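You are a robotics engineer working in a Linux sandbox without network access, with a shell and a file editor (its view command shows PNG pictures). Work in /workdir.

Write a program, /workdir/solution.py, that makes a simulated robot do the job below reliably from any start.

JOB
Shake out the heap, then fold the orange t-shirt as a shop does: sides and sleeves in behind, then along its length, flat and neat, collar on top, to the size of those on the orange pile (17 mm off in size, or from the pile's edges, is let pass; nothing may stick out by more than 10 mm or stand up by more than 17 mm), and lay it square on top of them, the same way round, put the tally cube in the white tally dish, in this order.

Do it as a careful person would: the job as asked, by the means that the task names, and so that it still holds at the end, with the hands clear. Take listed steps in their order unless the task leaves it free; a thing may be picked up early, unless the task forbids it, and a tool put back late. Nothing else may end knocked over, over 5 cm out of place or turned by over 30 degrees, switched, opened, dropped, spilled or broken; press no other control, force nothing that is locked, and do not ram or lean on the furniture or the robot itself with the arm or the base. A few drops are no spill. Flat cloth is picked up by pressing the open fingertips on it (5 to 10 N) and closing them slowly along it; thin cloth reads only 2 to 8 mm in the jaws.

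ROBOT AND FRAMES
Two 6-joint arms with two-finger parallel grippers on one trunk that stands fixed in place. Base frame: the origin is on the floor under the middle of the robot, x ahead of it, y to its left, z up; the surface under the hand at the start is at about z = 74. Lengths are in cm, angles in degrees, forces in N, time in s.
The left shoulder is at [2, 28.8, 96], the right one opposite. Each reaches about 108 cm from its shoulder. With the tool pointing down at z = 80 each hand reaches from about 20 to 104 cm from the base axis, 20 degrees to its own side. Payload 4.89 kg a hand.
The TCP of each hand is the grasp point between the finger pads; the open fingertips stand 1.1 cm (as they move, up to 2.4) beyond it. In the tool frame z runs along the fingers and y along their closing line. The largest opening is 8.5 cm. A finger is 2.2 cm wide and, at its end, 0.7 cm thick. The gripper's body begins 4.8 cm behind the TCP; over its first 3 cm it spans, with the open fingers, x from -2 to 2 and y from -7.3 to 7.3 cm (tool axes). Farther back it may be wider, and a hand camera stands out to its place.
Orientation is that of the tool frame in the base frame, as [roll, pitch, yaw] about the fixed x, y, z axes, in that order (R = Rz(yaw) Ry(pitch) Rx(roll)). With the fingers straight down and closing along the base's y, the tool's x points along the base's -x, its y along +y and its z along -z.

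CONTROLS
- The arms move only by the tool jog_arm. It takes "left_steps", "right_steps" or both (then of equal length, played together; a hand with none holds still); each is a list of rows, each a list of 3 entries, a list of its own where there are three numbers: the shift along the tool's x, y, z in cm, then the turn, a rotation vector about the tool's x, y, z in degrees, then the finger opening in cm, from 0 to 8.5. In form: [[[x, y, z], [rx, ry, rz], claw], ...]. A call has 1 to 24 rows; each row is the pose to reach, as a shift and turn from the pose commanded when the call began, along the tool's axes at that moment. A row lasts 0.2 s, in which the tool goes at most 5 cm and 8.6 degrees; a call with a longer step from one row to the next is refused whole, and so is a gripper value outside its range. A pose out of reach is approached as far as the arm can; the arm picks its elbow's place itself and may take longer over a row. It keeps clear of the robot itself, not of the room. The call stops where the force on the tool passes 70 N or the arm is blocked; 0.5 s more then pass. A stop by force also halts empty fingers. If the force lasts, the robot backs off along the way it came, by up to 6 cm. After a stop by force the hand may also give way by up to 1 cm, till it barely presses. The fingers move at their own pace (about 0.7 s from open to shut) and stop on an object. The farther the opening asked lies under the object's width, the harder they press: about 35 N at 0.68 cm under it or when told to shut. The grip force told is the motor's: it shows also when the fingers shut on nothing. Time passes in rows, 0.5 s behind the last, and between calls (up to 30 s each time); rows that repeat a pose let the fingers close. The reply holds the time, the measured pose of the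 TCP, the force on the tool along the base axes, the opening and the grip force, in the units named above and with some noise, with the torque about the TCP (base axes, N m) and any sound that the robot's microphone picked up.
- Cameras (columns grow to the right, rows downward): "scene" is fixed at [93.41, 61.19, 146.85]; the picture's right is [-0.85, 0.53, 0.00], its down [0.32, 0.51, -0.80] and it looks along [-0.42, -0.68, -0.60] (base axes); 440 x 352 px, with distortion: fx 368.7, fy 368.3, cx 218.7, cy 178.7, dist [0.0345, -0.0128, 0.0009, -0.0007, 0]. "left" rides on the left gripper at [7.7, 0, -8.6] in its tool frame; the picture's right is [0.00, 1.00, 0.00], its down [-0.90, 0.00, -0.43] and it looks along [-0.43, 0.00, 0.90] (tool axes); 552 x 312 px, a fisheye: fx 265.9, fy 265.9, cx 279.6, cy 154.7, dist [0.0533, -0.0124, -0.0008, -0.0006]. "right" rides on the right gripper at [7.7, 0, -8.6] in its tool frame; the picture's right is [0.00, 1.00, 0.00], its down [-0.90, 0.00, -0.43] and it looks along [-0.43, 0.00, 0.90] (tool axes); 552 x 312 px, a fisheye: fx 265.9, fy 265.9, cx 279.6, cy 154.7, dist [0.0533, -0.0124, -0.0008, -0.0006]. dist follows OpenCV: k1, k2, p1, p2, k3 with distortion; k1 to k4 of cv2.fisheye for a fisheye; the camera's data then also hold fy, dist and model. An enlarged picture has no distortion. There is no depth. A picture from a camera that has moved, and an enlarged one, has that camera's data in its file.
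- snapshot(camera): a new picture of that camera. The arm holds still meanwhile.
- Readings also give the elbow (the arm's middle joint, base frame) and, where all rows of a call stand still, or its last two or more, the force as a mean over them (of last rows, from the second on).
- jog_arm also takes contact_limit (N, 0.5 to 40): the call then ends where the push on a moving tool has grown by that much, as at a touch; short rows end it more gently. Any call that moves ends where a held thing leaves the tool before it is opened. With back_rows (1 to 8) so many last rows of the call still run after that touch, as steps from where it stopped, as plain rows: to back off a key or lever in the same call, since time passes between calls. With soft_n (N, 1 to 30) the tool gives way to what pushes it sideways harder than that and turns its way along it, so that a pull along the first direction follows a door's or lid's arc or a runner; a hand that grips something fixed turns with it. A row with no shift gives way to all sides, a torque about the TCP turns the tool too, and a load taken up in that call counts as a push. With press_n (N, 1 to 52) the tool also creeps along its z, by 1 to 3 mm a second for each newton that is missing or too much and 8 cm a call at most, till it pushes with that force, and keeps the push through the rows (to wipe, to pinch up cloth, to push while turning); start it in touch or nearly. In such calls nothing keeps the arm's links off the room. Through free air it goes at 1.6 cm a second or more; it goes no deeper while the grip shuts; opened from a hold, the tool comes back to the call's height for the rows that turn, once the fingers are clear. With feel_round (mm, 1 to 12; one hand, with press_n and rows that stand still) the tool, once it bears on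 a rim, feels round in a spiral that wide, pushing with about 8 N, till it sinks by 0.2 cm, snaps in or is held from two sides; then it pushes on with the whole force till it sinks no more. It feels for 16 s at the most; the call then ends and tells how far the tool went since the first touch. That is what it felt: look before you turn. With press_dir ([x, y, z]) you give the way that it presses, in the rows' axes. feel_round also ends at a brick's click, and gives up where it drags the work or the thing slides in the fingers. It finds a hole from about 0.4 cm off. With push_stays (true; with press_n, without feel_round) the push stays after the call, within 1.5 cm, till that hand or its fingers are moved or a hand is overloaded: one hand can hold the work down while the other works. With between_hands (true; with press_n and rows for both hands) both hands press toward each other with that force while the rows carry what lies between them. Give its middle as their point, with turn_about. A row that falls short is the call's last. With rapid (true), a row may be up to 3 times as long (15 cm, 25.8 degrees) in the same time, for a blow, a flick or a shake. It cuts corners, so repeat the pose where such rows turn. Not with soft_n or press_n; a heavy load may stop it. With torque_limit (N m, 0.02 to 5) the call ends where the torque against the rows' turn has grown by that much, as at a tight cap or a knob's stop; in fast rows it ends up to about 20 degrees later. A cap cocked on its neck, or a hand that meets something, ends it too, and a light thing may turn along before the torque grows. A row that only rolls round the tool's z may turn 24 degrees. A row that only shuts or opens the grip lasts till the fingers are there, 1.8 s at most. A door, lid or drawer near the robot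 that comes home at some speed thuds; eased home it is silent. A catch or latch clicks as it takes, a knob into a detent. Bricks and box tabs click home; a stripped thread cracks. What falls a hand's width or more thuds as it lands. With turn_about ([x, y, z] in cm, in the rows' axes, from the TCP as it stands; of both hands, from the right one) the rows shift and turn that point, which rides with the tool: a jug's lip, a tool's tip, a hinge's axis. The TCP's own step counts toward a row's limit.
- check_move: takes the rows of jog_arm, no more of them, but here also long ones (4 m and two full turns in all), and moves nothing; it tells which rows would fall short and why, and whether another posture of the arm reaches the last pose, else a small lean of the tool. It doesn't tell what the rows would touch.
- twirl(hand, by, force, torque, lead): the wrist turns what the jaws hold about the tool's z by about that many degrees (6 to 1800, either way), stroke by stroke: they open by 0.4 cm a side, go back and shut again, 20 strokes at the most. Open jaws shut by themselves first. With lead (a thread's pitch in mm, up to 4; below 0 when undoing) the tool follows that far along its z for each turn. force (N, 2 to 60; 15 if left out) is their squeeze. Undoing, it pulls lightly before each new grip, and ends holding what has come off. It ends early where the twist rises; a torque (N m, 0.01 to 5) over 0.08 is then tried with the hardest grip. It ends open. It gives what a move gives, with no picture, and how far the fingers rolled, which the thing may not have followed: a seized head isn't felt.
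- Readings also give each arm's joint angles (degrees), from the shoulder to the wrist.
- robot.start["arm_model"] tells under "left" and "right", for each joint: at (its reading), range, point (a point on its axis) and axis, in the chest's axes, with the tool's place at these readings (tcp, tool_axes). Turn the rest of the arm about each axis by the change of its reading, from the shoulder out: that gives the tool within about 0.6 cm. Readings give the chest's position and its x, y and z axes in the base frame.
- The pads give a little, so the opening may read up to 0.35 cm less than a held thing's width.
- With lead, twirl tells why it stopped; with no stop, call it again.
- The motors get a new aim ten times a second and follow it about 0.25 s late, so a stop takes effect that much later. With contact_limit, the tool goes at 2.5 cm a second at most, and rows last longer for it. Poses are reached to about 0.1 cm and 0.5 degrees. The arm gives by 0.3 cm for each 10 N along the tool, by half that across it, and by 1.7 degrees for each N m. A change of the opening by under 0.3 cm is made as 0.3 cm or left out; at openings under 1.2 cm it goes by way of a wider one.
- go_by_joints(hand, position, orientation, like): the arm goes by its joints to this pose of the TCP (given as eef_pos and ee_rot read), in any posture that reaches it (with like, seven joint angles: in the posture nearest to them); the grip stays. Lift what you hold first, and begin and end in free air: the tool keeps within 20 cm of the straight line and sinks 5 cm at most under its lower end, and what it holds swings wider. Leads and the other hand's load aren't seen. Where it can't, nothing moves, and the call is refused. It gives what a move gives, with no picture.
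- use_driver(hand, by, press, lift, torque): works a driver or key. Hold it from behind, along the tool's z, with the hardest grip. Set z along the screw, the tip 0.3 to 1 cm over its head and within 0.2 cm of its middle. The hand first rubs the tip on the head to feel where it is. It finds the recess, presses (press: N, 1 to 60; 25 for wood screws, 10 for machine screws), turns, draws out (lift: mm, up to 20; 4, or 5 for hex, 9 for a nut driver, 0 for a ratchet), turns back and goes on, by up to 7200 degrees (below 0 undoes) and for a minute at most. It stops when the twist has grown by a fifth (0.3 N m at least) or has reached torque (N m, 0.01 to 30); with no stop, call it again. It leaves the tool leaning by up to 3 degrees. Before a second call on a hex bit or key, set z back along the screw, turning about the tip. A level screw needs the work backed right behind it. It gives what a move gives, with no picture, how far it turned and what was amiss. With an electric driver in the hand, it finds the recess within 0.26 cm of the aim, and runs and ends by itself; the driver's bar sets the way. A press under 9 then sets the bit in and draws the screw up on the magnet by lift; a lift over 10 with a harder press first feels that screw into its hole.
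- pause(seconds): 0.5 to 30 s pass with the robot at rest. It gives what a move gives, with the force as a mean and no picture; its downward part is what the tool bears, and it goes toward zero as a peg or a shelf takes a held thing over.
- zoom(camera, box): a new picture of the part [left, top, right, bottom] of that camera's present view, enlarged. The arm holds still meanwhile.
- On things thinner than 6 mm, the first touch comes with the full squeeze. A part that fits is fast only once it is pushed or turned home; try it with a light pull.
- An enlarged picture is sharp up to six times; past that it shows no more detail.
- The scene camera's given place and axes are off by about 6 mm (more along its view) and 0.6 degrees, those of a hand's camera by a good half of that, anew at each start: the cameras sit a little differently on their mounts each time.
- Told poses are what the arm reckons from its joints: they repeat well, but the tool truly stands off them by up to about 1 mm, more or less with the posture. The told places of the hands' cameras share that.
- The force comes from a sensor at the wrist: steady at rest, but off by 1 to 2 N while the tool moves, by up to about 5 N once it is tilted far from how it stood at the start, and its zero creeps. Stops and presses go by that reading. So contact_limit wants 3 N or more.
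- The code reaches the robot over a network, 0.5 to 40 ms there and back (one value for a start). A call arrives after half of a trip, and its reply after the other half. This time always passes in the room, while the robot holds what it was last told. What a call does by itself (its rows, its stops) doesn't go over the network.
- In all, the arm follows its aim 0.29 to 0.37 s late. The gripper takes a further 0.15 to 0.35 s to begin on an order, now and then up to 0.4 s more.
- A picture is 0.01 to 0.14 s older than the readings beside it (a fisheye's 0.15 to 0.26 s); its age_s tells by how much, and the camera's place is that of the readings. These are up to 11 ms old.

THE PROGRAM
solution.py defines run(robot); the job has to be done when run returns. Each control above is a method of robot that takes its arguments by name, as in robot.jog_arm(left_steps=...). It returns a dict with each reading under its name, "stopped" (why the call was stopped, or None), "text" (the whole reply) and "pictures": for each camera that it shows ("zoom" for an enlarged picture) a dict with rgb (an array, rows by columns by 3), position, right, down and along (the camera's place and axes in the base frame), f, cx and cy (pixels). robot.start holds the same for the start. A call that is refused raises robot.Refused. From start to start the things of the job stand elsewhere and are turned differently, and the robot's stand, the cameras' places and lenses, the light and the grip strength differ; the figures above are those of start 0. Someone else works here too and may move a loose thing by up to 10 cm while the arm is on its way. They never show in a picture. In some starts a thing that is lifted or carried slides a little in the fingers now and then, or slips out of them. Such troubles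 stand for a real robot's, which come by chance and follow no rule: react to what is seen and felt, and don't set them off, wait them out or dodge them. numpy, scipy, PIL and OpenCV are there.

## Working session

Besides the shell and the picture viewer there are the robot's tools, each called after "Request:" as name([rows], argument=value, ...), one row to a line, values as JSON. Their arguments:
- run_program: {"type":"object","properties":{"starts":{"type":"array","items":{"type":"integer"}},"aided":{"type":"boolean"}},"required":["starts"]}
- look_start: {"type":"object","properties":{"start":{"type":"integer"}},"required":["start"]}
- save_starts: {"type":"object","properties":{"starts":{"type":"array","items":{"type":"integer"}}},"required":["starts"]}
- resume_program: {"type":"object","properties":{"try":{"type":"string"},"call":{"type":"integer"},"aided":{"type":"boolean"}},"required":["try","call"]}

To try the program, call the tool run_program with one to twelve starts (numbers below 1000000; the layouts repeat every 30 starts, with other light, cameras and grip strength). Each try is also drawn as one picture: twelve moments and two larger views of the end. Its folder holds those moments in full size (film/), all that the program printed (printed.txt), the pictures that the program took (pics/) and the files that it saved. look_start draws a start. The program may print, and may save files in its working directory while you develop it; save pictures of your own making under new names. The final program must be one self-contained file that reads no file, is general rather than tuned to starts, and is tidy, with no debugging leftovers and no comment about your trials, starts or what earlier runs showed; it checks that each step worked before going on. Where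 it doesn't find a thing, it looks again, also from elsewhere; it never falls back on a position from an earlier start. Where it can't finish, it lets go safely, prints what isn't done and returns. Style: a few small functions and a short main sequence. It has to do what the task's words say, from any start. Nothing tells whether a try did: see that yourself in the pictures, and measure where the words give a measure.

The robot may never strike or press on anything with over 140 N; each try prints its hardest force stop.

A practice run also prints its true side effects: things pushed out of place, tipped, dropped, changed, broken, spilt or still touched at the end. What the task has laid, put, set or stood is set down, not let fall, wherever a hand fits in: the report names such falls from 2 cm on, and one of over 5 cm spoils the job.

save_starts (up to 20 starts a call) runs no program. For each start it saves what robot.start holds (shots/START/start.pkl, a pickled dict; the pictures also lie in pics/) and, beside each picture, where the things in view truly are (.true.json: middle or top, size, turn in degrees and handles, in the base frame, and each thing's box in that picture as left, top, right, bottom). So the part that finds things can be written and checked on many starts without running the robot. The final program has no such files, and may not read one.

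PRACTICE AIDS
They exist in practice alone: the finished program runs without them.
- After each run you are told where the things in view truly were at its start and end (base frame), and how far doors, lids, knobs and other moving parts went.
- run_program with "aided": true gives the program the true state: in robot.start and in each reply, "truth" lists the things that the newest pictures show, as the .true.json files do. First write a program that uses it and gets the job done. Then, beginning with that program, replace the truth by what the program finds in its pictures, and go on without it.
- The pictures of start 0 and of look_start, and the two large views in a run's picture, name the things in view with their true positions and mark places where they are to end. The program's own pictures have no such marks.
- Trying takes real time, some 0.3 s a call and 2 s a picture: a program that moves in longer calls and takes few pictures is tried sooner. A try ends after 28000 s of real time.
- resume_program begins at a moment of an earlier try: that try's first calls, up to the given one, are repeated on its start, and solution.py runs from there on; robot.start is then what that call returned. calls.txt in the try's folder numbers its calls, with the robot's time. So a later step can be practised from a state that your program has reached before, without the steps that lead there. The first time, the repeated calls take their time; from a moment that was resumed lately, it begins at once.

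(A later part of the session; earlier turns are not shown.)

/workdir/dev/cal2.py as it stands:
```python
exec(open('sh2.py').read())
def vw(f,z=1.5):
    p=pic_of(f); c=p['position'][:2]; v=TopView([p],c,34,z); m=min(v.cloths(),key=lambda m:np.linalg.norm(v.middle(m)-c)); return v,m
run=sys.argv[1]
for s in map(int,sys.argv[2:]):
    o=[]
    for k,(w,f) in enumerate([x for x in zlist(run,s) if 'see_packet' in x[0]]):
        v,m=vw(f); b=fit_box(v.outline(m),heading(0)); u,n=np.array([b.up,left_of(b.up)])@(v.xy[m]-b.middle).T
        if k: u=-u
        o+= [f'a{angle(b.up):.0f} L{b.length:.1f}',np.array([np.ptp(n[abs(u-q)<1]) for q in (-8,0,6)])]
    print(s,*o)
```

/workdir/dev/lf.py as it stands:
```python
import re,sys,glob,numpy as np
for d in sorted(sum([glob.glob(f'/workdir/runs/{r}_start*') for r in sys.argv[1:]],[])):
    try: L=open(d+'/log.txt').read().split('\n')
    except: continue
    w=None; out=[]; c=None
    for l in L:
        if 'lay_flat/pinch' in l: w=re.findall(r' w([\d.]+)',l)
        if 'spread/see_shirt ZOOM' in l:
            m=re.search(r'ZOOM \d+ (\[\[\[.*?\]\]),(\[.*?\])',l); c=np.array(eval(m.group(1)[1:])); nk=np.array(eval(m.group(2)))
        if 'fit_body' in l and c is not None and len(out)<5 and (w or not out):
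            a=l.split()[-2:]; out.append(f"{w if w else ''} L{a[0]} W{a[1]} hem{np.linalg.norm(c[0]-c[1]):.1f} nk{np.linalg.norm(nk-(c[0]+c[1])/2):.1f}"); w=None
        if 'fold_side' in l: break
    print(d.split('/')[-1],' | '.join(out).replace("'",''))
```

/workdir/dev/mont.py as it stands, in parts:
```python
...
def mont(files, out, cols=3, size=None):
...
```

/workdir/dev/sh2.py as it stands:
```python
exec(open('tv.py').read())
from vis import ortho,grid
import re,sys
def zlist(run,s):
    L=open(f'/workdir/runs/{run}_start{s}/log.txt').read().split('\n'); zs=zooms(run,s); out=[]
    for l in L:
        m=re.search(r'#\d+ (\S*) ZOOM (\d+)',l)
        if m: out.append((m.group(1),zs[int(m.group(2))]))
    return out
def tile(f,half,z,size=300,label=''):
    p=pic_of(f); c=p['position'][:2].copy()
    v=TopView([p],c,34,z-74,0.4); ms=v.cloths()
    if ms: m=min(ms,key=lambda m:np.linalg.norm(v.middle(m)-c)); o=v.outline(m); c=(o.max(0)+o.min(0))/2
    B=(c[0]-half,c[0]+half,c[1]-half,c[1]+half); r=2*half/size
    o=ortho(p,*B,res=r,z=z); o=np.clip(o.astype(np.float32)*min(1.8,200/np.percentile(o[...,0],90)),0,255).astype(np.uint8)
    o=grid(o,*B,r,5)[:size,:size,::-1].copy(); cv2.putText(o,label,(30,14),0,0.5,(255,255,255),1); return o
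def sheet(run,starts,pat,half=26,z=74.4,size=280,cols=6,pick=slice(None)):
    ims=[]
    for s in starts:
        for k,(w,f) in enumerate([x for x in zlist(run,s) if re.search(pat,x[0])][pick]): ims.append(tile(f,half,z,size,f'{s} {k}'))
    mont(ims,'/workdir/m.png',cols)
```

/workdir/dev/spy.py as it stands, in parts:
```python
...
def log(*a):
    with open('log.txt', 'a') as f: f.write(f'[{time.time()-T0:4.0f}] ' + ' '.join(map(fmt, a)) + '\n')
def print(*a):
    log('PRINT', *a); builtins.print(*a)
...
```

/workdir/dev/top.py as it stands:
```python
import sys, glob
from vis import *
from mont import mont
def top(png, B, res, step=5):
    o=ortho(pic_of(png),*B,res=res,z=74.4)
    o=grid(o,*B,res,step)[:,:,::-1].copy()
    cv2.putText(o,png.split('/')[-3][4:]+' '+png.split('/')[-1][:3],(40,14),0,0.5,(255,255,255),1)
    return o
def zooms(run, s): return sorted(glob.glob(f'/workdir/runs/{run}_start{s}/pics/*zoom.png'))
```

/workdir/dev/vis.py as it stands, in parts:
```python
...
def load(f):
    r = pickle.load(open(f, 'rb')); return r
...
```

Request:
run_program(starts=[5,6,13,18,26,22,11,19,2,8,7,27], aided=true)

```text
start 5: the program ran to its end; ended at 337 s after 152 calls; force stops 0; side effects: none; picture: runs/020_start5/film.png
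truly, at the start (base frame, cm): orange t-shirt middle [47.2, 6.9, 77.2], its own corners (two of the hem, then the upper outer ends) [[54.8, 9.0, 74.1], [47.9, 6.7, 74.1], [40.3, 15.6, 74.1], [54.1, 0.5, 74.1]], the middle of its top edge [38.6, 7.4, 74.5], 21% lying open; tally cube middle [44.9, 40.8, 75.2], turned 119.0 degrees; white tally dish top [71.8, -47.6, 74.3], turned -18.0 degrees; folded orange t-shirt middle [45.5, -32.0, 77.1], turned -79.0 degrees; folded orange t-shirt middle [46.6, -30.8, 75.0], turned -82.0 degrees; white tally dish middle [71.8, -47.6, 75.7], turned -18.0 degrees
truly, at the end (base frame, cm): orange t-shirt middle [45.9, -32.4, 79.5], its own corners (two of the hem, then the upper outer ends) [[53.3, -24.8, 78.3], [52.9, -35.5, 78.3], [49.7, -40.3, 79.7], [48.2, -28.6, 78.8]], the middle of its top edge [57.5, -30.5, 76.7], 28% lying open; tally cube middle [71.7, -47.5, 75.9], turned 117.0 degrees; white tally dish top [71.8, -47.6, 74.3], turned -18.0 degrees; white tally dish middle [71.8, -47.6, 75.7], turned -18.0 degrees; folded orange t-shirt middle [45.5, -32.0, 77.1], turned -79.0 degrees

start 6: the program ran to its end; ended at 358 s after 159 calls; force stops 0; side effects: none; picture: runs/020_start6/film.png
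truly, at the start (base frame, cm): orange t-shirt middle [44.2, 8.8, 77.2], its own corners (two of the hem, then the upper outer ends) [[52.1, 9.0, 74.1], [44.8, 8.4, 74.1], [39.6, 18.8, 74.1], [49.4, 0.9, 74.1]], the middle of its top edge [35.9, 11.3, 74.5], 20% lying open; tally cube middle [34.6, 43.8, 75.2], turned 89.0 degrees; white tally dish top [59.1, -50.0, 74.3], turned -1.0 degrees; folded orange t-shirt middle [41.3, -29.3, 77.1], turned -70.0 degrees; folded orange t-shirt middle [42.2, -28.3, 75.0], turned -73.0 degrees
truly, at the end (base frame, cm): orange t-shirt middle [41.3, -31.0, 79.5], its own corners (two of the hem, then the upper outer ends) [[46.7, -25.5, 78.6], [48.8, -32.7, 78.6], [48.0, -34.8, 79.2], [42.5, -26.8, 79.4]], the middle of its top edge [52.4, -25.0, 77.3], 30% lying open; tally cube middle [59.3, -51.2, 75.9], turned 90.0 degrees; white tally dish top [59.1, -50.1, 74.3], turned -1.0 degrees; white tally dish middle [59.1, -50.1, 75.7], turned -1.0 degrees; folded orange t-shirt middle [41.3, -29.6, 77.1], turned -68.0 degrees; folded orange t-shirt middle [42.1, -29.1, 75.0], turned -70.0 degrees

start 13: the program ran to its end; ended at 387 s after 166 calls; force stops 0; side effects: none; picture: runs/020_start13/film.png
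truly, at the start (base frame, cm): orange t-shirt middle [70.1, 59.1, 77.2], its own corners (two of the hem, then the upper outer ends) [[77.9, 57.6, 74.1], [70.6, 58.6, 74.1], [67.6, 69.9, 74.1], [73.6, 50.3, 74.1]], the middle of its top edge [62.5, 63.3, 74.5], 21% lying open; tally cube middle [64.1, 88.3, 75.2], turned 99.0 degrees; white tally dish top [84.1, -9.0, 74.3], turned 17.0 degrees; folded orange t-shirt middle [71.6, 12.3, 77.1], turned -90.0 degrees; folded orange t-shirt middle [72.6, 12.6, 75.0], turned -93.0 degrees
truly, at the end (base frame, cm): orange t-shirt middle [70.5, 9.0, 79.2], its own corners (two of the hem, then the upper outer ends) [[69.3, 16.9, 77.0], [73.7, 2.9, 78.3], [79.5, 3.1, 78.8], [72.0, 14.8, 79.7]], the middle of its top edge [83.3, 11.6, 76.8], 35% lying open; tally cube middle [84.3, -8.9, 75.9], turned 101.0 degrees; white tally dish top [84.1, -9.0, 74.3], turned 17.0 degrees; white tally dish middle [84.1, -9.0, 75.7], turned 17.0 degrees; folded orange t-shirt middle [71.6, 8.0, 77.1], turned -84.0 degrees; folded orange t-shirt middle [72.3, 10.7, 75.0], turned -84.0 degrees

start 18: the program ran to its end; ended at 317 s after 144 calls; force stops 0; side effects: none; picture: runs/020_start18/film.png
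truly, at the start (base frame, cm): orange t-shirt middle [48.6, 14.8, 77.2], its own corners (two of the hem, then the upper outer ends) [[56.5, 14.8, 74.1], [49.2, 14.4, 74.1], [44.1, 24.9, 74.1], [53.7, 6.8, 74.1]], the middle of its top edge [40.3, 17.4, 74.5], 21% lying open; tally cube middle [37.3, 39.6, 75.2], turned 70.0 degrees; white tally dish top [63.3, -47.0, 74.3], turned 32.0 degrees; folded orange t-shirt middle [37.1, -36.2, 77.1], turned -81.0 degrees; folded orange t-shirt middle [38.2, -35.0, 75.0], turned -83.0 degrees
truly, at the end (base frame, cm): orange t-shirt middle [35.4, -36.2, 79.5], its own corners (two of the hem, then the upper outer ends) [[38.8, -25.5, 75.5], [40.8, -38.0, 78.5], [39.2, -40.6, 80.3], [37.6, -33.6, 78.9]], the middle of its top edge [48.0, -32.8, 78.3], 31% lying open; tally cube middle [62.9, -46.3, 75.9], turned 72.0 degrees; white tally dish top [63.4, -47.0, 74.3], turned 32.0 degrees; white tally dish middle [63.4, -47.0, 75.7], turned 32.0 degrees; folded orange t-shirt middle [37.1, -36.0, 77.1], turned -80.0 degrees; folded orange t-shirt middle [38.1, -35.0, 75.0], turned -81.0 degrees

start 26: the program ran to its end; ended at 267 s after 119 calls; force stops 0; side effects: child tee pile was pushed out of place; picture: runs/020_start26/film.png
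truly, at the start (base frame, cm): orange t-shirt middle [40.2, -28.3, 77.2], its own corners (two of the hem, then the upper outer ends) [[47.3, -24.7, 74.1], [41.0, -28.3, 74.1], [31.8, -21.1, 74.1], [48.3, -33.2, 74.1]], the middle of its top edge [31.6, -29.5, 74.5], 20% lying open; tally cube middle [33.9, 0.2, 75.2], turned 61.0 degrees; white tally dish top [63.7, -93.3, 74.3], turned -14.0 degrees; folded orange t-shirt middle [34.5, -77.4, 77.1], turned -86.0 degrees; folded orange t-shirt middle [35.7, -76.7, 75.0], turned -88.0 degrees
truly, at the end (base frame, cm): orange t-shirt middle [40.1, -35.9, 79.9], its own corners (two of the hem, then the upper outer ends) [[47.8, -28.8, 78.8], [46.9, -42.6, 79.3], [42.8, -39.4, 79.9], [41.6, -36.1, 79.0]], the middle of its top edge [51.0, -33.7, 77.4], 26% lying open; tally cube middle [33.9, 0.2, 75.2], turned 61.0 degrees; white tally dish top [63.7, -93.3, 74.3], turned -14.0 degrees; folded orange t-shirt middle [39.3, -34.8, 77.1], turned -81.0 degrees; folded orange t-shirt middle [39.9, -33.9, 75.0], turned -82.0 degrees
Not finished: the hand did not get to the pile

start 22: the program ran to its end; ended at 345 s after 150 calls; force stops 0; side effects: none; picture: runs/020_start22/film.png
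truly, at the start (base frame, cm): orange t-shirt middle [63.5, -3.5, 77.2], its own corners (two of the hem, then the upper outer ends) [[70.9, -6.2, 74.1], [63.9, -4.1, 74.1], [62.7, 7.5, 74.1], [65.6, -12.7, 74.1]], the middle of its top edge [56.6, 1.8, 74.5], 20% lying open; tally cube middle [57.6, 20.7, 75.2], turned 88.0 degrees; white tally dish top [83.1, -69.8, 74.3], turned -11.0 degrees; folded orange t-shirt middle [58.9, -58.8, 77.1], turned -66.0 degrees; folded orange t-shirt middle [59.7, -58.2, 75.0], turned -68.0 degrees; white tally dish middle [83.1, -69.8, 75.7], turned -11.0 degrees
truly, at the end (base frame, cm): orange t-shirt middle [60.1, -59.6, 79.4], its own corners (two of the hem, then the upper outer ends) [[65.3, -51.4, 78.7], [70.6, -61.8, 78.6], [65.0, -64.0, 79.5], [61.7, -53.8, 79.4]], the middle of its top edge [70.1, -54.3, 77.2], 28% lying open; tally cube middle [83.0, -69.9, 75.9], turned 15.0 degrees; white tally dish top [83.1, -69.8, 74.3], turned -11.0 degrees; white tally dish middle [83.1, -69.8, 75.7], turned -11.0 degrees; folded orange t-shirt middle [59.0, -58.9, 77.1], turned -64.0 degrees; folded orange t-shirt middle [59.7, -58.7, 75.0], turned -65.0 degrees

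start 11: the program ran to its end; ended at 69 s after 31 calls; force stops 0; side effects: none; picture: runs/020_start11/film.png
truly, at the start (base frame, cm): orange t-shirt middle [65.7, -1.8, 77.2], its own corners (two of the hem, then the upper outer ends) [[73.6, -1.3, 74.1], [66.4, -2.2, 74.1], [60.7, 8.0, 74.1], [71.2, -9.5, 74.1]], the middle of its top edge [57.3, 0.4, 74.5], 20% lying open; tally cube middle [59.8, 30.4, 75.2], turned 96.0 degrees; white tally dish top [78.1, -62.3, 74.3], turned 13.0 degrees; folded orange t-shirt middle [56.2, -41.7, 77.1], turned -74.0 degrees; folded orange t-shirt middle [57.1, -40.5, 75.0], turned -76.0 degrees
truly, at the end (base frame, cm): orange t-shirt middle [66.0, 2.6, 74.7], its own corners (two of the hem, then the upper outer ends) [[46.3, -11.8, 74.2], [46.4, 16.7, 74.2], [73.1, 16.2, 74.7], [74.5, -12.9, 74.1]], the middle of its top edge [84.3, 3.8, 74.2], 79% lying open; tally cube middle [59.8, 30.4, 75.2], turned 96.0 degrees; white tally dish top [78.1, -62.3, 74.3], turned 13.0 degrees; folded orange t-shirt middle [56.2, -41.7, 77.1], turned -74.0 degrees; folded orange t-shirt middle [57.1, -40.5, 75.0], turned -76.0 degrees; white tally dish middle [78.1, -62.3, 75.7], turned 13.0 degrees
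Not finished: the hem does not lie open

start 19: the program ran to its end; ended at 307 s after 138 calls; force stops 0; side effects: none; picture: runs/020_start19/film.png
truly, at the start (base frame, cm): orange t-shirt middle [64.1, -17.5, 77.2], its own corners (two of the hem, then the upper outer ends) [[71.9, -19.0, 74.1], [64.6, -18.0, 74.1], [61.8, -6.7, 74.1], [67.5, -26.3, 74.1]], the middle of its top edge [56.5, -13.2, 74.5], 21% lying open; tally cube middle [51.0, 18.7, 75.2], turned 92.0 degrees; white tally dish top [72.5, -79.5, 74.3], turned -9.0 degrees; folded orange t-shirt middle [55.6, -57.1, 77.1], turned -83.0 degrees; folded orange t-shirt middle [56.8, -56.1, 75.0], turned -85.0 degrees; white tally dish middle [72.5, -79.5, 75.7], turned -9.0 degrees
truly, at the end (base frame, cm): orange t-shirt middle [55.3, -58.4, 79.4], its own corners (two of the hem, then the upper outer ends) [[62.1, -50.7, 78.6], [61.6, -63.7, 78.6], [61.4, -60.5, 79.0], [55.9, -54.0, 79.4]], the middle of its top edge [67.5, -55.8, 77.3], 30% lying open; tally cube middle [72.4, -79.6, 75.9], turned 90.0 degrees; white tally dish top [72.5, -79.5, 74.3], turned -9.0 degrees; white tally dish middle [72.5, -79.5, 75.7], turned -9.0 degrees; folded orange t-shirt middle [55.6, -57.3, 77.1], turned -80.0 degrees; folded orange t-shirt middle [56.7, -56.3, 75.0], turned -81.0 degrees

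start 2: the program ran to its end; ended at 379 s after 164 calls; force stops 0; side effects: none; picture: runs/020_start2/film.png
truly, at the start (base frame, cm): orange t-shirt middle [71.8, 3.8, 77.2], its own corners (two of the hem, then the upper outer ends) [[79.7, 2.8, 74.1], [72.4, 3.3, 74.1], [68.8, 14.5, 74.1], [75.8, -4.7, 74.1]], the middle of its top edge [64.0, 7.6, 74.5], 20% lying open; tally cube middle [69.7, 40.2, 75.2], turned 109.0 degrees; white tally dish top [97.2, -49.0, 74.3], turned -6.0 degrees; folded orange t-shirt middle [73.2, -40.1, 77.1], turned -101.0 degrees
truly, at the end (base frame, cm): orange t-shirt middle [73.1, -41.8, 79.5], its own corners (two of the hem, then the upper outer ends) [[82.7, -39.4, 79.1], [79.4, -47.4, 79.8], [76.8, -47.0, 80.2], [74.8, -40.0, 79.2]], the middle of its top edge [84.6, -43.1, 78.2], 27% lying open; tally cube middle [97.0, -49.4, 75.9], turned 112.0 degrees; white tally dish top [97.2, -49.0, 74.3], turned -6.0 degrees; white tally dish middle [97.2, -49.0, 75.7], turned -6.0 degrees; folded orange t-shirt middle [73.7, -40.3, 77.1], turned -99.0 degrees; folded orange t-shirt middle [74.6, -41.0, 75.0], turned -101.0 degrees

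start 8: the program ran to its end; ended at 352 s after 148 calls; force stops 0; side effects: none; picture: runs/020_start8/film.png
truly, at the start (base frame, cm): orange t-shirt middle [67.3, 43.8, 77.2], its own corners (two of the hem, then the upper outer ends) [[75.1, 45.5, 74.1], [68.1, 43.6, 74.1], [61.0, 52.9, 74.1], [73.9, 37.1, 74.1]], the middle of its top edge [58.7, 44.8, 74.5], 21% lying open; tally cube middle [53.9, 70.8, 75.2], turned 94.0 degrees; white tally dish top [80.0, -14.7, 74.3], turned -29.0 degrees; folded orange t-shirt middle [56.6, 1.0, 77.1], turned -97.0 degrees; folded orange t-shirt middle [57.6, 0.6, 75.0], turned -99.0 degrees; white tally dish middle [80.0, -14.7, 75.7], turned -29.0 degrees
truly, at the end (base frame, cm): orange t-shirt middle [57.0, 1.9, 79.4], its own corners (two of the hem, then the upper outer ends) [[65.7, 5.6, 78.7], [64.9, -2.6, 78.3], [59.0, -2.4, 79.3], [59.3, 5.1, 79.5]], the middle of its top edge [68.3, 0.3, 77.1], 27% lying open; tally cube middle [80.1, -14.3, 75.9], turned 90.0 degrees; white tally dish top [80.0, -14.7, 74.3], turned -29.0 degrees; white tally dish middle [80.0, -14.7, 75.7], turned -29.0 degrees; folded orange t-shirt middle [56.4, 0.9, 77.1], turned -94.0 degrees; folded orange t-shirt middle [57.3, 0.7, 75.0], turned -95.0 degrees

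start 7: the program ran to its end; ended at 94 s after 40 calls; force stops 0; side effects: none; picture: runs/020_start7/film.png
truly, at the start (base frame, cm): orange t-shirt middle [54.4, 17.3, 77.2], its own corners (two of the hem, then the upper outer ends) [[61.9, 14.8, 74.1], [54.9, 16.7, 74.1], [53.5, 28.4, 74.1], [56.6, 8.2, 74.1]], the middle of its top edge [47.5, 22.6, 74.5], 21% lying open; tally cube middle [40.0, 50.3, 75.2], turned 101.0 degrees; white tally dish top [66.4, -46.1, 74.3], turned 8.0 degrees; folded orange t-shirt middle [46.6, -26.0, 77.1], turned -98.0 degrees; folded orange t-shirt middle [47.6, -26.3, 75.0], turned -100.0 degrees
truly, at the end (base frame, cm): orange t-shirt middle [57.2, 13.6, 74.8], its own corners (two of the hem, then the upper outer ends) [[37.2, 2.2, 75.4], [38.4, 27.5, 74.3], [64.1, 28.0, 74.8], [64.6, -1.6, 74.1]], the middle of its top edge [75.4, 13.7, 74.2], 76% lying open; tally cube middle [40.0, 50.3, 75.2], turned 101.0 degrees; white tally dish top [66.4, -46.1, 74.3], turned 8.0 degrees; folded orange t-shirt middle [46.6, -26.0, 77.1], turned -98.0 degrees; folded orange t-shirt middle [47.6, -26.3, 75.0], turned -100.0 degrees; white tally dish middle [66.4, -46.1, 75.7], turned 8.0 degrees
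Not finished: the hem does not lie open

start 27: the program ran to its end; ended at 349 s after 161 calls; force stops 0; side effects: none; picture: runs/020_start27/film.png
truly, at the start (base frame, cm): orange t-shirt middle [69.2, 5.6, 77.2], its own corners (two of the hem, then the upper outer ends) [[76.8, 7.8, 74.1], [69.9, 5.4, 74.1], [62.3, 14.2, 74.1], [76.2, -0.7, 74.1]], the middle of its top edge [60.6, 6.0, 74.5], 21% lying open; tally cube middle [65.9, 35.4, 75.2], turned 93.0 degrees; white tally dish top [86.8, -62.2, 74.3], turned -20.0 degrees; folded orange t-shirt middle [75.3, -39.7, 77.1], turned -83.0 degrees; folded orange t-shirt middle [76.5, -38.8, 75.0], turned -86.0 degrees
truly, at the end (base frame, cm): orange t-shirt middle [74.3, -40.0, 79.5], its own corners (two of the hem, then the upper outer ends) [[84.0, -30.1, 78.3], [80.5, -44.9, 78.8], [79.6, -45.8, 79.2], [76.7, -35.3, 78.9]], the middle of its top edge [85.5, -38.1, 78.3], 29% lying open; tally cube middle [86.4, -62.3, 75.9], turned 96.0 degrees; white tally dish top [86.9, -62.2, 74.3], turned -20.0 degrees; white tally dish middle [86.9, -62.2, 75.7], turned -20.0 degrees; folded orange t-shirt middle [75.5, -39.3, 77.1], turned -81.0 degrees; folded orange t-shirt middle [76.6, -38.4, 75.0], turned -82.0 degrees
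```

```bash
cd /workdir/dev; python3 lf.py 020; python3 cal2.py 020 5 6 13 18 26 22 19 2 8 27; for s in 5 6 13 18 26 22 19 2 8 27; do echo $s $(grep -E "= (shift_into|overhang|unmoved)" ../runs/020_start$s/log.txt | sed 's/.*= //' | tr '\n' ';') $(grep "stack/pinch" ../runs/020_start$s/log.txt | grep -oE " w[0-9.]+" | grep -v w4 | tr -d '\n'); done; python3 ev.py 020 5 6 13 18 26 22 19 2 8 27; tail -6 ../runs/020_start26/log.txt | cut -c1-420
```

```text
020_start11  L30.83 W31.47 hem31.4 nk20.2 | [0.24, 0.36] L39.0 W30.16 hem28.5 nk38.0
020_start13  L32.56 W32.42 hem31.1 nk21.8 | [0.32, 0.27] L42.9 W31.99 hem29.0 nk40.9 | [0.27, 0.32] L38.5 W30.74 hem26.7 nk39.1
020_start18  L31.67 W31.91 hem29.3 nk19.8 | [0.58, 0.26] L41.98 W32.63 hem27.7 nk39.8 | [0.38, 0.26] L41.21 W32.44 hem26.7 nk39.4
020_start19  L31.11 W32.34 hem31.4 nk20.2 | [0.29, 0.24] L41.99 W32.52 hem29.3 nk41.8 | [0.29, 0.2] L39.3 W32.65 hem27.4 nk40.4
020_start2  L31.12 W32.2 hem31.5 nk21.3 | [0.43, 0.7] L42.7 W32.41 hem31.7 nk40.9 | [0.39, 0.39] L42.26 W32.31 hem32.1 nk40.7
020_start22  L31.6 W32.37 hem31.5 nk21.4 | [0.29, 0.33] L43.83 W32.88 hem31.6 nk42.2 | [0.29, 0.29] L43.02 W33.04 hem31.4 nk42.0
020_start26  L30.74 W31.77 hem31.5 nk20.3 | [0.32, 0.4] L41.88 W32.12 hem31.4 nk40.1 | [0.4, 0.45] L39.74 W32.56 hem31.0 nk37.6
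020_start27  L31.78 W32.8 hem31.4 nk21.5 | [0.29, 0.26] L44.53 W33.06 hem30.1 nk42.3 | [0.32, 0.26] L43.47 W33.0 hem29.7 nk41.6
020_start5  L31.53 W32.2 hem31.0 nk20.7 | [0.53, 0.31] L42.7 W32.85 hem30.8 nk41.9 | [0.36, 0.36] L43.06 W32.87 hem31.3 nk41.4
020_start6  L31.18 W32.32 hem31.7 nk19.3 | [0.23, 0.27] L44.21 W32.7 hem31.4 nk42.4 | [0.23, 0.23] L44.1 W32.41 hem31.2 nk42.5
020_start7  L30.59 W31.45 hem31.1 nk20.3 | [0.29, 0.32] L39.73 W30.3 hem28.0 nk39.0 | [0.32, 0.29] L37.92 W30.37 hem25.4 nk37.6
020_start8  L31.35 W32.31 hem31.7 nk19.3 | [0.32, 0.27] L43.06 W32.55 hem31.1 nk42.4 | [0.32, 0.36] L43.08 W32.61 hem31.6 nk42.2
5 a-0 L22.5 [18.3 17.9 17.9] a-6 L22.1 [17.9 18.1 18.7]
6 a-1 L22.8 [18.  17.6 17.9] a2 L22.4 [17.7 17.7 17.9]
13 a1 L23.1 [21.  18.6 18. ] a-7 L22.1 [20.6 18.2 17. ]
18 a6 L22.9 [19.  18.5 19.3] a-11 L22.5 [18.8 18.9 19.2]
26 a-0 L21.5 [16.7 17.1 16.8] a-19 L20.9 [16.3 18.1 18.1]
22 a4 L21.8 [18.1 18.1 18.3] a6 L21.6 [17.8 17.8 18. ]
19 a-3 L22.9 [19.  19.3 19.1] a-11 L22.2 [18.4 18.6 19.3]
2 a-5 L21.6 [17.8 17.8 17.5] a-4 L21.5 [16.9 17.8 17.4]
8 a-2 L21.8 [17.3 17.6 17.5] a-6 L21.3 [17.  17.5 18. ]
27 a-4 L23.6 [18.  19.1 19.2] a1 L23.1 [17.6 19.1 18.6]
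5 unmoved 0.91;unmoved 0.94;shift_into_reach 0 0;overhang 1.31; w0.45 w0.67
6 unmoved 0.91;unmoved 0.84;shift_into_reach 0 6;overhang 1.86;overhang 2.42; w0.71 w0.8
13 unmoved 0.96;unmoved 0.88;shift_into_reach 0 0;overhang 2.58;overhang 2.74; w0.77 w0.44
18 unmoved 0.97;unmoved 0.91;shift_into_reach 0 9;overhang 2.84;overhang 2.96; w0.64 w0.7
26 unmoved 0.94;unmoved 0.97;shift_into_reach 10 42;overhang 2.07; w0.64 w0.67
22 unmoved 0.95;unmoved 0.97;shift_into_reach 0 6;overhang 1.95;overhang 2.54; w0.56 w0.48
19 unmoved 0.97;unmoved 0.98;shift_into_reach 0 6;overhang 2.29;overhang 2.84; w0.59 w0.59
2 unmoved 0.96;unmoved 0.92;shift_into_reach 0 18;overhang 1.48;overhang 2.43; w0.9 w0.66
8 unmoved 0.97;unmoved 0.93;shift_into_reach 0 0;overhang 1.15;overhang 1.82; w0.59 w0.71
27 unmoved 0.91;unmoved 0.98;shift_into_reach 0 9;overhang 2.26;overhang 2.2; w0.35 w0.7 w0.45
[2036] #102 overhang t 264.8 l [29.2, -29.3, 7.3, -80.4, 7.3, -14.1] F[-0.2, -0.5, -0.3] w3.97 r [30.7, -45.1, 19.7, 99.7, -4.5, 16.4] F[-0.5, 0.0, -0.5] w8.51  NOTE left hand OOR: row 1 (row 1: the arm would meet the other arm; short by 3.3 cm and 0.0 degrees)
[2038] #103 overhang ZOOM 17 [[[47.8,-28.8,78.8],[46.9,-42.6,79.3],[42.8,-39.4,79.9],[41.6,-36.1,79.0]],[51.0,-33.7,77.4],82.3,0.26] ([39.3, -34.8, 77.1] -81.0) ([39.9, -33.9, 75.0] -82.0)
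[2038]   = overhang 2.07
[2040] #104 put_pile_back/push t 265.8 l [29.2, -29.3, 7.3, -80.4, 7.3, -14.1] F[-0.2, -0.6, -0.4] w3.97 r [30.7, -45.1, 19.7, 99.7, -4.5, 16.4] F[-0.5, -0.1, -0.3] w8.51  NOTE left hand OOR: row 1 (row 1: the arm would meet the other arm; short by 3.3 cm and 0.0 degrees)
[2040] PRINT Not finished: the hand did not get to the pile
[2041] #105  t 266.6 l [29.2, -29.3, 7.3, -80.4, 7.3, -14.1] F[-0.3, -0.7, -0.3] w3.97 r [30.7, -45.1, 21.0, 99.7, -4.4, 16.3] F[-0.2, 0.3, -0.7] w8.51  NOTE left hand OOR: row 1 (row 1: the arm would meet the other arm; short by 4.4 cm and 0.0 degrees)
```

View /workdir/m.png

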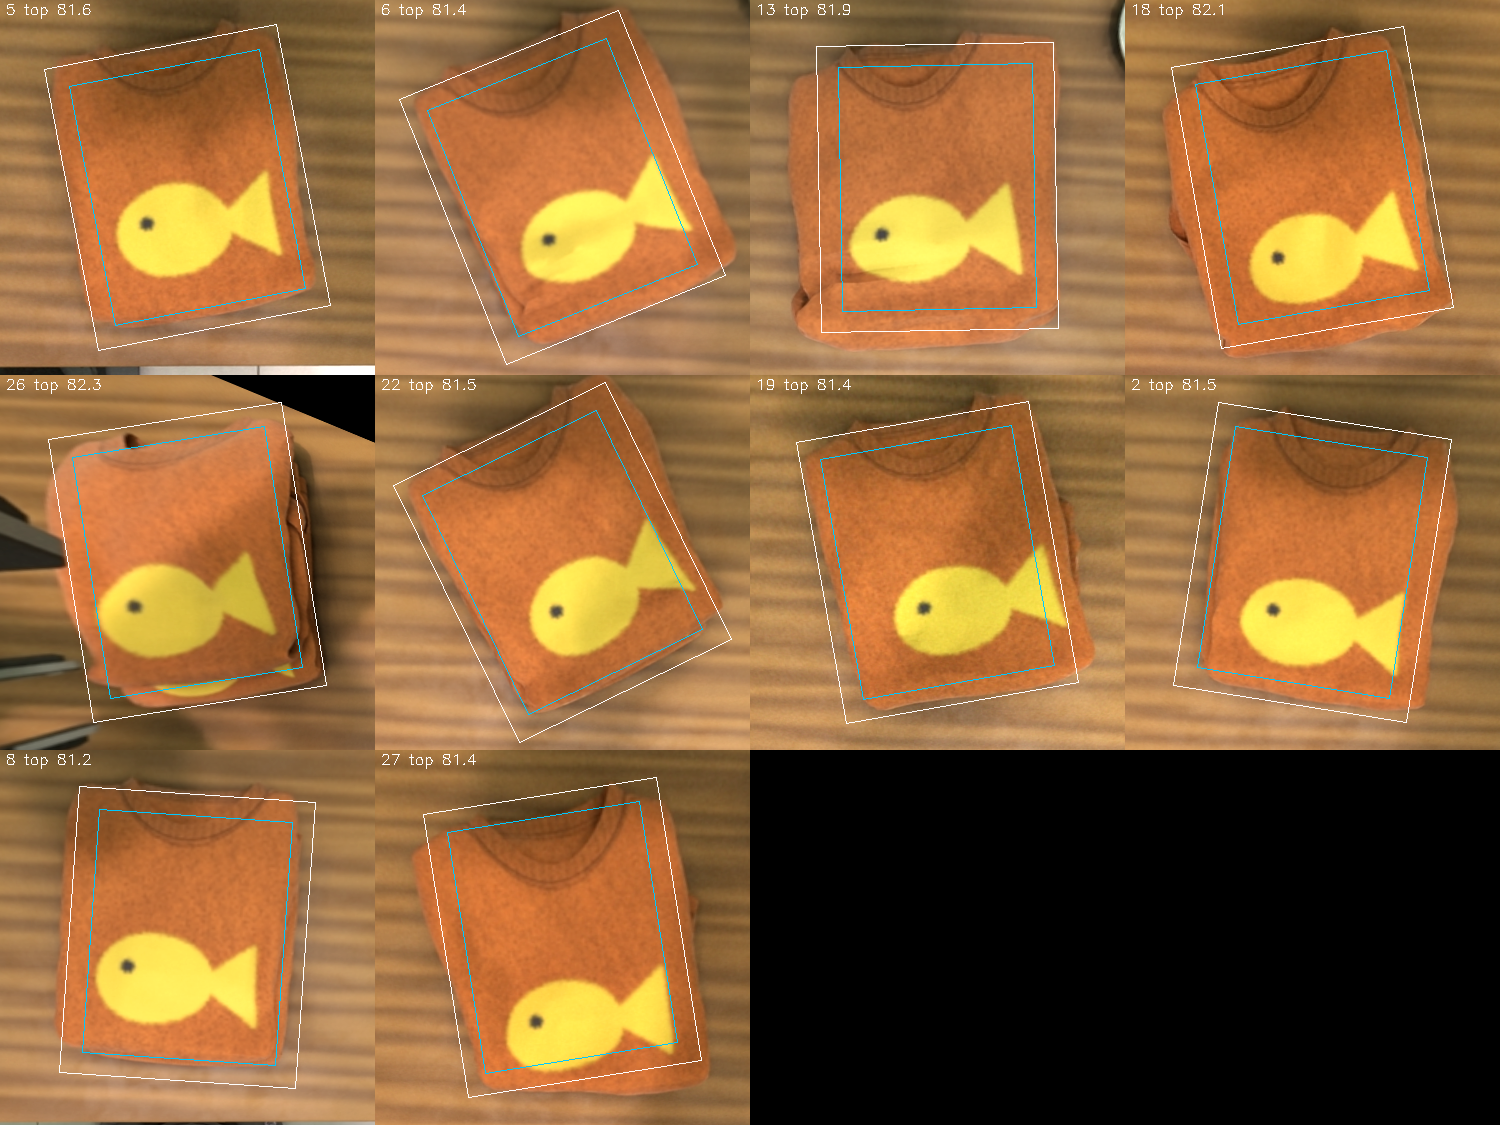

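```bash
cd /workdir/dev; cat > rel.py <<'E'
import re,sys,numpy as np
np.set_printoptions(precision=1,suppress=True)
run=sys.argv[1]
for s in sys.argv[2:]:
    o=[]
    for l in open(f'/workdir/runs/{run}_start{s}/log.txt'):
        if 'ZOOM' in l and re.search('overhang|see_pile',l):
            T=sorted([(eval(a),float(b)) for a,b in re.findall(r'\((\[[^\]]*\]) (-?[\d.]+)\)',l)],key=lambda t:-t[0][2])
            if not T: continue
            c=np.array(T[0][0][:2]); a=np.radians(T[0][1]+90); R=np.array([[np.cos(a),np.sin(a)],[-np.sin(a),np.cos(a)]])
            if 'overhang' in l:
                m=re.search(r'ZOOM \d+ \[(\[\[.*?\]\]),(\[.*?\])',l); C=np.array(eval(m.group(1))); nk=np.array(eval(m.group(2)))
                o.append(f'nk{R@(nk[:2]-c)} sl{R@(C[2:,:2].mean(0)-c)} low{R@(np.array(T[-1][0][:2])-c)}')
            last=(c,R,T[0][1]+90)
            pend='see_pile' in l
        elif 'fit_box' in l and globals().get('pend'):
            v=[eval(x) for x in re.findall(r'\[-?[\d.]+, -?[\d.]+\]',l)]; err=f'seen{last[1]@(np.array(v[0])-last[0])} da{np.degrees(np.arctan2(v[1][1],v[1][0]))-last[2]:.0f}'; pend=False
    print(s,err,*o,sep=' | ')
E
python3 rel.py 020 5 6 13 18 26 22 19 2 8 27; python3 - <<'E'
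import json
for t in json.load(open('/workdir/shots/5/pics/000_scene.true.json'))['things']: print(t)
E
```

```text
5 | seen[0.1 0.6] da-0 | nk[12.1 -0.8] sl[ 2.9 -3.1] low[1.3 1. ]
6 | seen[ 0.  -0.3] da1 | nk[12.   0.3] sl[ 3.2 -2.4] low[0.9 0.1] | nk[12.   0.1] sl[ 3.2 -2.6] low[0.9 0.2]
13 | seen[-0.   0.4] da0 | nk[12.   0.9] sl[ 3.7 -1.1] low[0.9 0.1] | nk[12.1  2.2] sl[4.2 0.4] low[0.8 0.3]
18 | seen[-0.4  0.3] da1 | nk[11.2  1.3] sl[ 1.  -0.9] low[1.1 0.8] | nk[11.3  1.3] sl[ 1.1 -1.3] low[1.2 0.8]
26 | seen[0.3 0.1] da1 | nk[11.7 -0.7] sl[ 2.4 -3.4] low[0.7 0.8]
22 | seen[0.1 0. ] da1 | nk[12.  -0.4] sl[ 3.9 -1.6] low[ 0.7 -0.1] | nk[12.  -0.7] sl[ 3.9 -1.9] low[ 0.7 -0.1]
19 | seen[-0.  -0.2] da1 | nk[11.9 -0.5] sl[ 3.  -0.2] low[1.2 0.8] | nk[12.  -0.6] sl[ 3.  -0.5] low[1.3 0.8]
2 | seen[-0.2 -0.1] da2 | nk[11.1 -0.2] sl[ 2.5 -2. ] low[ 1.  -0.4] | nk[11.2 -1.1] sl[ 2.6 -2.8] low[ 1.  -0.6]
8 | seen[0.2 0.4] da0 | nk[11.8 -1.1] sl[ 2.6 -0.8] low[ 1.  -0.6] | nk[11.9  0.2] sl[2.7 0.6] low[ 0.9 -0.1]
27 | seen[-0.5  0. ] da1 | nk[ 9.9 -0. ] sl[ 2.4 -1.2] low[1.2 0.7] | nk[10.1 -0.4] sl[ 2.4 -1.6] low[1.2 0.7]
{'name': 'orange t-shirt', 'centre': [47.2, 6.9, 77.2], 'corners': [[36.6, 9.2, 74.2], [56.2, -1.3, 74.3], [58.1, 4.0, 74.3], [40.1, 17.5, 74.8]], 'top_z': 85.1, 'own_corners': [[54.8, 9.0, 74.1], [47.9, 6.7, 74.1], [40.3, 15.6, 74.1], [54.1, 0.5, 74.1]], 'lies_open': 0.21, 'neck': [38.6, 7.4, 74.5], 'box': [227, 182, 288, 234]}
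{'name': 'tally cube', 'centre': [44.9, 40.8, 75.2], 'size': [2.5, 2.5, 2.5], 'yaw': 119.0, 'tilt': 0, 'foot_top_z': [74.0, 76.5], 'box': [343, 227, 353, 235]}
{'name': 'white tally dish', 'top': [71.8, -47.6, 74.3], 'size': [5.6, 5.6], 'yaw': -18.0}
{'name': 'folded orange t-shirt', 'centre': [45.5, -32.0, 77.1], 'size': [18.9, 22.9, 2.1], 'yaw': -79.0, 'tilt': 0, 'foot_top_z': [76.1, 78.2], 'box': [131, 141, 185, 199]}
{'name': 'folded orange t-shirt', 'centre': [46.6, -30.8, 75.0], 'size': [18.9, 22.9, 2.1], 'yaw': -82.0, 'tilt': 0, 'foot_top_z': [73.8, 76.2], 'box': [132, 150, 187, 202]}
{'name': 'white tally dish', 'centre': [71.8, -47.6, 75.7], 'size': [11.0, 10.7, 3.3], 'yaw': -18.0, 'tilt': 0, 'foot_top_z': [74.0, 77.3], 'box': [75, 207, 106, 237]}
```

```bash
cd /workdir/dev; python3 rel.py 017 0 1 18 20 24 4 8; grep -h "put_pile_back/push" ../runs/017_start24/log.txt ../runs/020_start2/log.txt ../runs/020_start13/log.txt | cut -c1-200;  grep -h "shift_into" ../runs/017_start{0,1,20,24,4}/log.txt | uniq; python3 rel.py 019 12 42 132 162 192 282 312
```

```text
0 | seen[-0.5 -0. ] da2 | nk[10.   0.8] sl[ 0.2 -1.6] low[0.8 0. ] | nk[10.1  0.7] sl[ 0.2 -1.5] low[ 0.9 -0.1]
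1 | seen[-0.3 -0.1] da0 | nk[10.8 -0.3] sl[ 1.3 -1.5] low[ 0.9 -0.2] | nk[10.8 -0.3] sl[ 1.4 -1.5] low[ 0.9 -0.2]
18 | seen[-0.4  0.4] da0 | nk[11.5  0.3] sl[3.7 0.2] low[1.3 1. ]
20 | seen[-0.1 -0.2] da1 | nk[10.2 -1.3] sl[ 0.2 -1.7] low[ 1.  -0.2] | nk[10.2 -1.4] sl[ 0.1 -1.8] low[ 0.9 -0.1]
24 | seen[ 0.2 -0.1] da1 | nk[9.  0.7] sl[-0.3 -2.3] low[ 0.9 -0.5] | nk[9.2 0.8] sl[-0.2 -2.2] low[ 0.9 -0.5]
4 | seen[-0.4 -0.1] da1 | nk[9.5 0.2] sl[-0.9 -0.1] low[0.9 0. ] | nk[9.7 0.3] sl[-0.9 -0.2] low[ 0.9 -0.3]
8 | seen[0.1 0.5] da0 | nk[11.3 -1.8] sl[5.1 0.1] low[ 1.  -0.4] | nk[11.6 -1.1] sl[5.2 0.8] low[ 0.9 -0.1]
[1681] #78 put_pile_back/push t 178.0 l [55.0, 10.0, 25.1, -44.9, 0.1, -0.2] F[-0.3, -0.9, -1.0] w3.99 r [74.6, -16.1, -0.3, -99.0, -3.0, -19.8] F[-0.5, -0.2, 0.3] w8.47 
[1746] #79 put_pile_back/push t 181.9 r [70.0, -44.7, -0.3, -99.0, -3.0, -19.7] F[-0.3, 1.2, -0.4] w8.47 
[1751] #80 put_pile_back/push t 183.3 r [70.8, -39.7, 14.0, -99.0, -2.9, -19.7] F[-1.5, 0.1, -1.2] w8.47 
[2343] #118 put_pile_back/push t 274.8 l [55.0, 29.7, 25.0, -45.0, 0.1, 0.1] F[-0.2, -0.1, 0.0] w4.02 r [77.7, -10.3, 4.0, -97.6, -2.6, -19.9] F[0.3, -0.4, -1.0] w8.5 
[2460] #119 put_pile_back/push t 285.1 r [75.0, -30.4, -0.3, -97.5, -2.5, -19.9] F[0.1, 0.8, -0.1] w8.5 
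[2463] #120 put_pile_back/push t 286.6 r [75.6, -25.5, 14.0, -97.5, -2.4, -20.0] F[-0.3, -0.6, -1.3] w8.5 
[1993] #124 put_pile_back/push t 286.6 l [40.6, 40.5, 25.0, -45.1, 0.1, -0.0] F[0.5, -0.3, 0.1] w4.05 r [60.9, -20.4, 4.0, 90.9, -0.5, 20.3] F[0.2, -0.1, 0.9] w8.48 
[2181] #125 put_pile_back/push t 298.0 r [60.5, 2.4, -0.3, 90.9, -0.5, 20.2] F[-0.2, -1.8, 0.7] w8.48 
[2187] #126 put_pile_back/push t 299.4 r [60.6, -2.6, 14.0, 90.8, -0.4, 20.3] F[-0.2, -0.2, 0.3] w8.48 
[2192] #127 put_pile_back/push t 303.9 l [45.5, 11.9, 4.0, 1.1, 19.9, 0.2] F[0.6, 0.0, 0.9] w8.52 r [37.9, -26.0, 25.0, 44.9, -0.1, 0.1] F[1.4, -0.4, 0.1] w4.0 
[2280] #128 put_pile_back/push t 311.6 l [59.2, 12.3, -0.3, 0.9, 20.0, 0.0] F[-2.5, 0.0, 3.2] w8.52 
[2288] #129 put_pile_back/push t 313.1 l [54.2, 12.2, 14.0, 1.0, 20.0, 0.1] F[-0.1, 0.1, 0.1] w8.52 
[1243]   = shift_into_reach 18
[1480]   = shift_into_reach 18
[1309]   = shift_into_reach 6
[1628]   = shift_into_reach 6
[1670]   = shift_into_reach 18
[1906]   = shift_into_reach 18
[1187]   = shift_into_reach 27
[1395]   = shift_into_reach 27
[1222]   = shift_into_reach 18
[1441]   = shift_into_reach 18
12 | seen[-0.2  0.2] da-0 | nk[10.3  1.2] sl[-0.2 -1.7] low[ 1.  -0.2] | nk[10.4  1.3] sl[-0.1 -1.6] low[ 1.  -0.2]
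42 | seen[-0.8  0.1] da-0 | nk[11.3 -1. ] sl[ 3.2 -1.8] low[ 1.  -0.3] | nk[11.3 -1. ] sl[ 3.3 -1.9] low[ 1.  -0.3]
132 | seen[-0.6  0. ] da-0 | nk[10.2  0.7] sl[ 0.7 -2.1] low[ 1.  -0.2] | nk[10.3  0.7] sl[ 0.9 -2.1] low[ 1.  -0.2]
162 | seen[-0.1 -0. ] da1 | nk[11.8 -0.5] sl[ 2.3 -2.8] low[ 1.  -0.3] | nk[11.9 -0.5] sl[ 2.4 -2.9] low[ 1.  -0.3]
192 | seen[-0.4  0. ] da-0 | nk[11.3  2.4] sl[ 1.7 -0.9] low[ 1.  -0.3] | nk[11.6  2.4] sl[ 1.7 -0.9] low[ 1.  -0.3]
282 | seen[0.  0.4] da-0 | nk[10.7 -2.2] sl[4.6 2.7] low[ 1.  -0.2] | nk[10.6 -2.2] sl[5.  2.6] low[ 1.  -0.2]
312 | seen[0.1 0.4] da-1 | nk[11.8 -0.5] sl[ 1.9 -2.1] low[ 1.  -0.2] | nk[11.8 -0.5] sl[ 1.9 -2.2] low[ 1.  -0.2]
```

```bash
cd /workdir/dev; python3 - <<'E'
exec(open('ev.py').read().split("if __name__")[0])
ims=[]
for s in (5,8):
    Z=zlist('020',s)
    for key in ('fold/see_shirt','overhang'):
        f=[f for w,f in Z if key in w][-1 if key[0]=='f' else 0]
        ims.append(tile(f,14 if key[0]=='o' else 25,79.2 if key[0]=='o' else 74.6,620,f'{s}'))
mont(ims,'/workdir/m.png',2)
E
ls ../runs/020_start5/film
```

```text
00_0s.png
01_24s.png
02_42s.png
03_63s.png
04_89s.png
05_115s.png
06_151s.png
07_183s.png
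08_217s.png
09_258s.png
10_302s.png
11_337s.png
```

View /workdir/m.png

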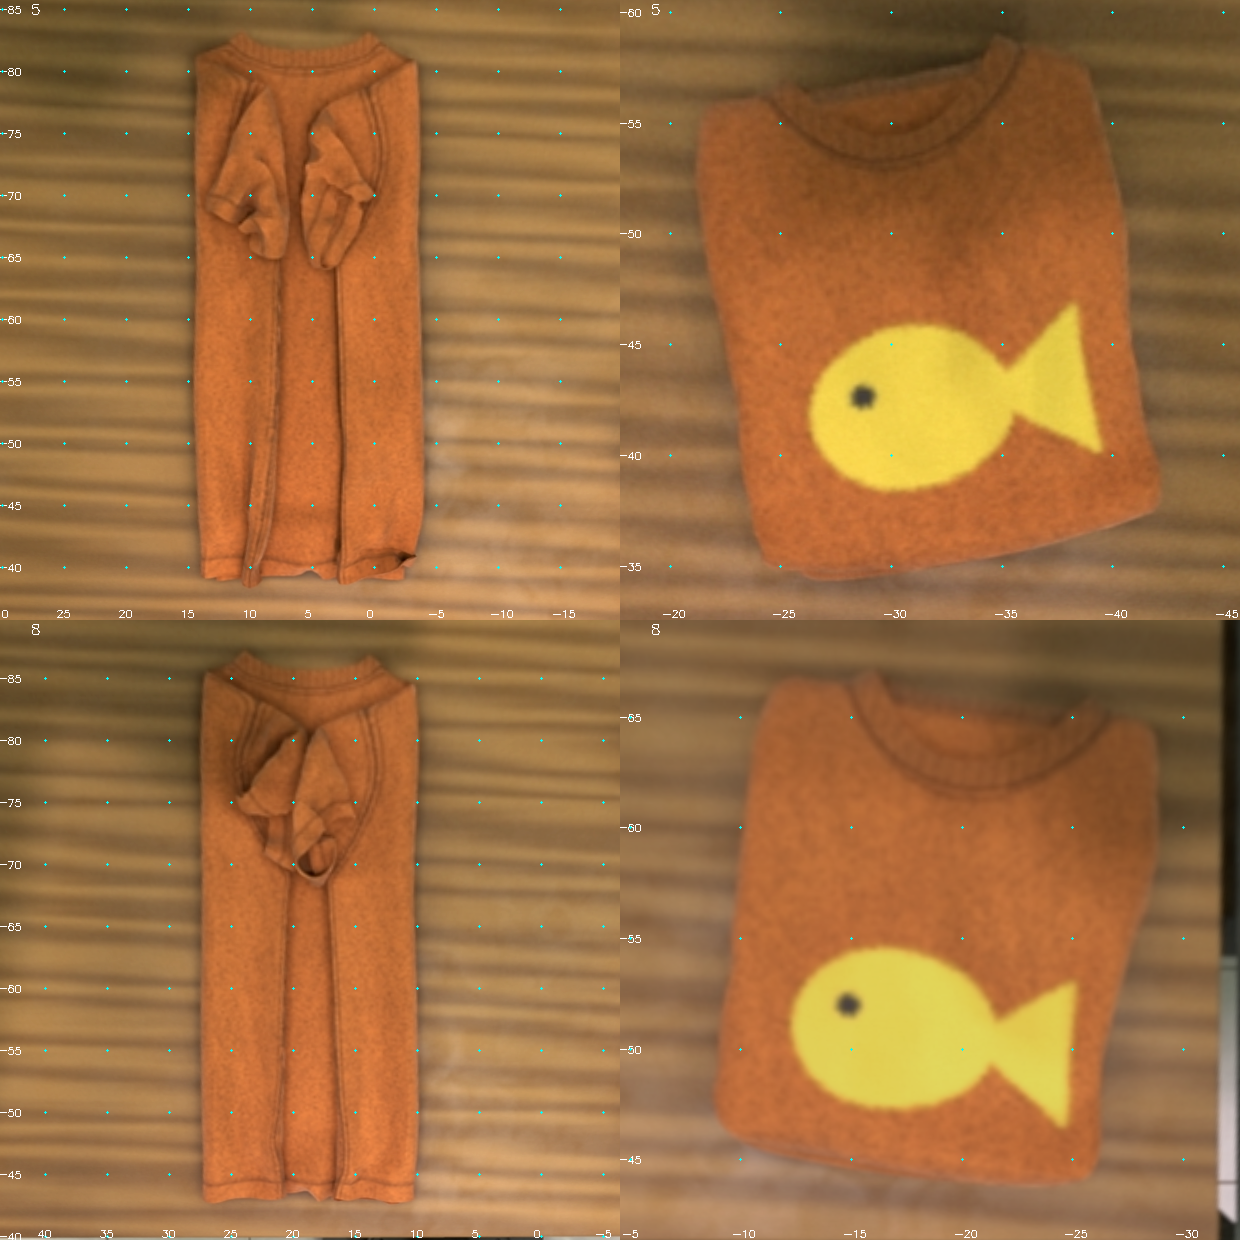

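```bash
cd /workdir/dev; cat ev2.py stereo.py; python3 ev2.py 020 5 8 27 2 22 6
```

```text
exec(open('sh2.py').read())
from stereo import height,show
run=sys.argv[1]; ims=[]
for s in sys.argv[2:]:
    Z=[f for w,f in zlist(run,s) if 'stereo' in w]
    if len(Z)<2: continue
    c=(pic_of(Z[0])['position'][:2]+pic_of(Z[1])['position'][:2])/2
    v=TopView([pic_of(Z[0])],c,25,5,0.4); c=v.middle(min(v.cloths(),key=lambda m:np.linalg.norm(v.middle(m)-c)))
    H,conf,o=height(Z[0],Z[1],c,78.2,83.2,half=15); im=show(H,conf,78.2,83.2); cv2.putText(im,s,(5,14),0,0.5,(255,255,255),1); ims.append(im)
mont(ims,'/workdir/m.png',3)
from top import *
from scipy import ndimage as ni
def height(f1,f2,c,z0,z1,half=14,res=0.08):
    B=(c[0]-half,c[0]+half,c[1]-half,c[1]+half); P=[pic_of(f) for f in (f1,f2)]
    zs=np.arange(z0,z1,0.08); S=[]
    for z in zs:
        g=[]
        for p in P:
            o=ortho(p,*B,res=res,z=z).astype(np.float32); a=np.log(o.sum(2)+10); a=cv2.GaussianBlur(a,(0,0),0.8)-cv2.GaussianBlur(a,(0,0),3)
            g.append(a/np.sqrt(cv2.GaussianBlur(a*a,(0,0),4)+1e-6))
        S.append(cv2.GaussianBlur(g[0]*g[1],(0,0),5))
    S=np.array(S); H=zs[S.argmax(0)]; conf=S.max(0)
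    return ni.median_filter(H,7),conf,ortho(P[0],*B,res=res,z=(z0+z1)/2)
def show(H,conf,z0,z1):
    im=cv2.applyColorMap(np.uint8(np.clip((H-z0)/(z1-z0),0,1)*255),cv2.COLORMAP_JET); im[conf<0.3]=0
    for i in range(20,H.shape[0],35):
        for j in range(10,H.shape[1],38):
            if conf[i,j]>0.3: cv2.putText(im,f'{H[i,j]-z0:.1f}',(j-10,i+4),0,0.38,(0,0,0),1)
    return im
```

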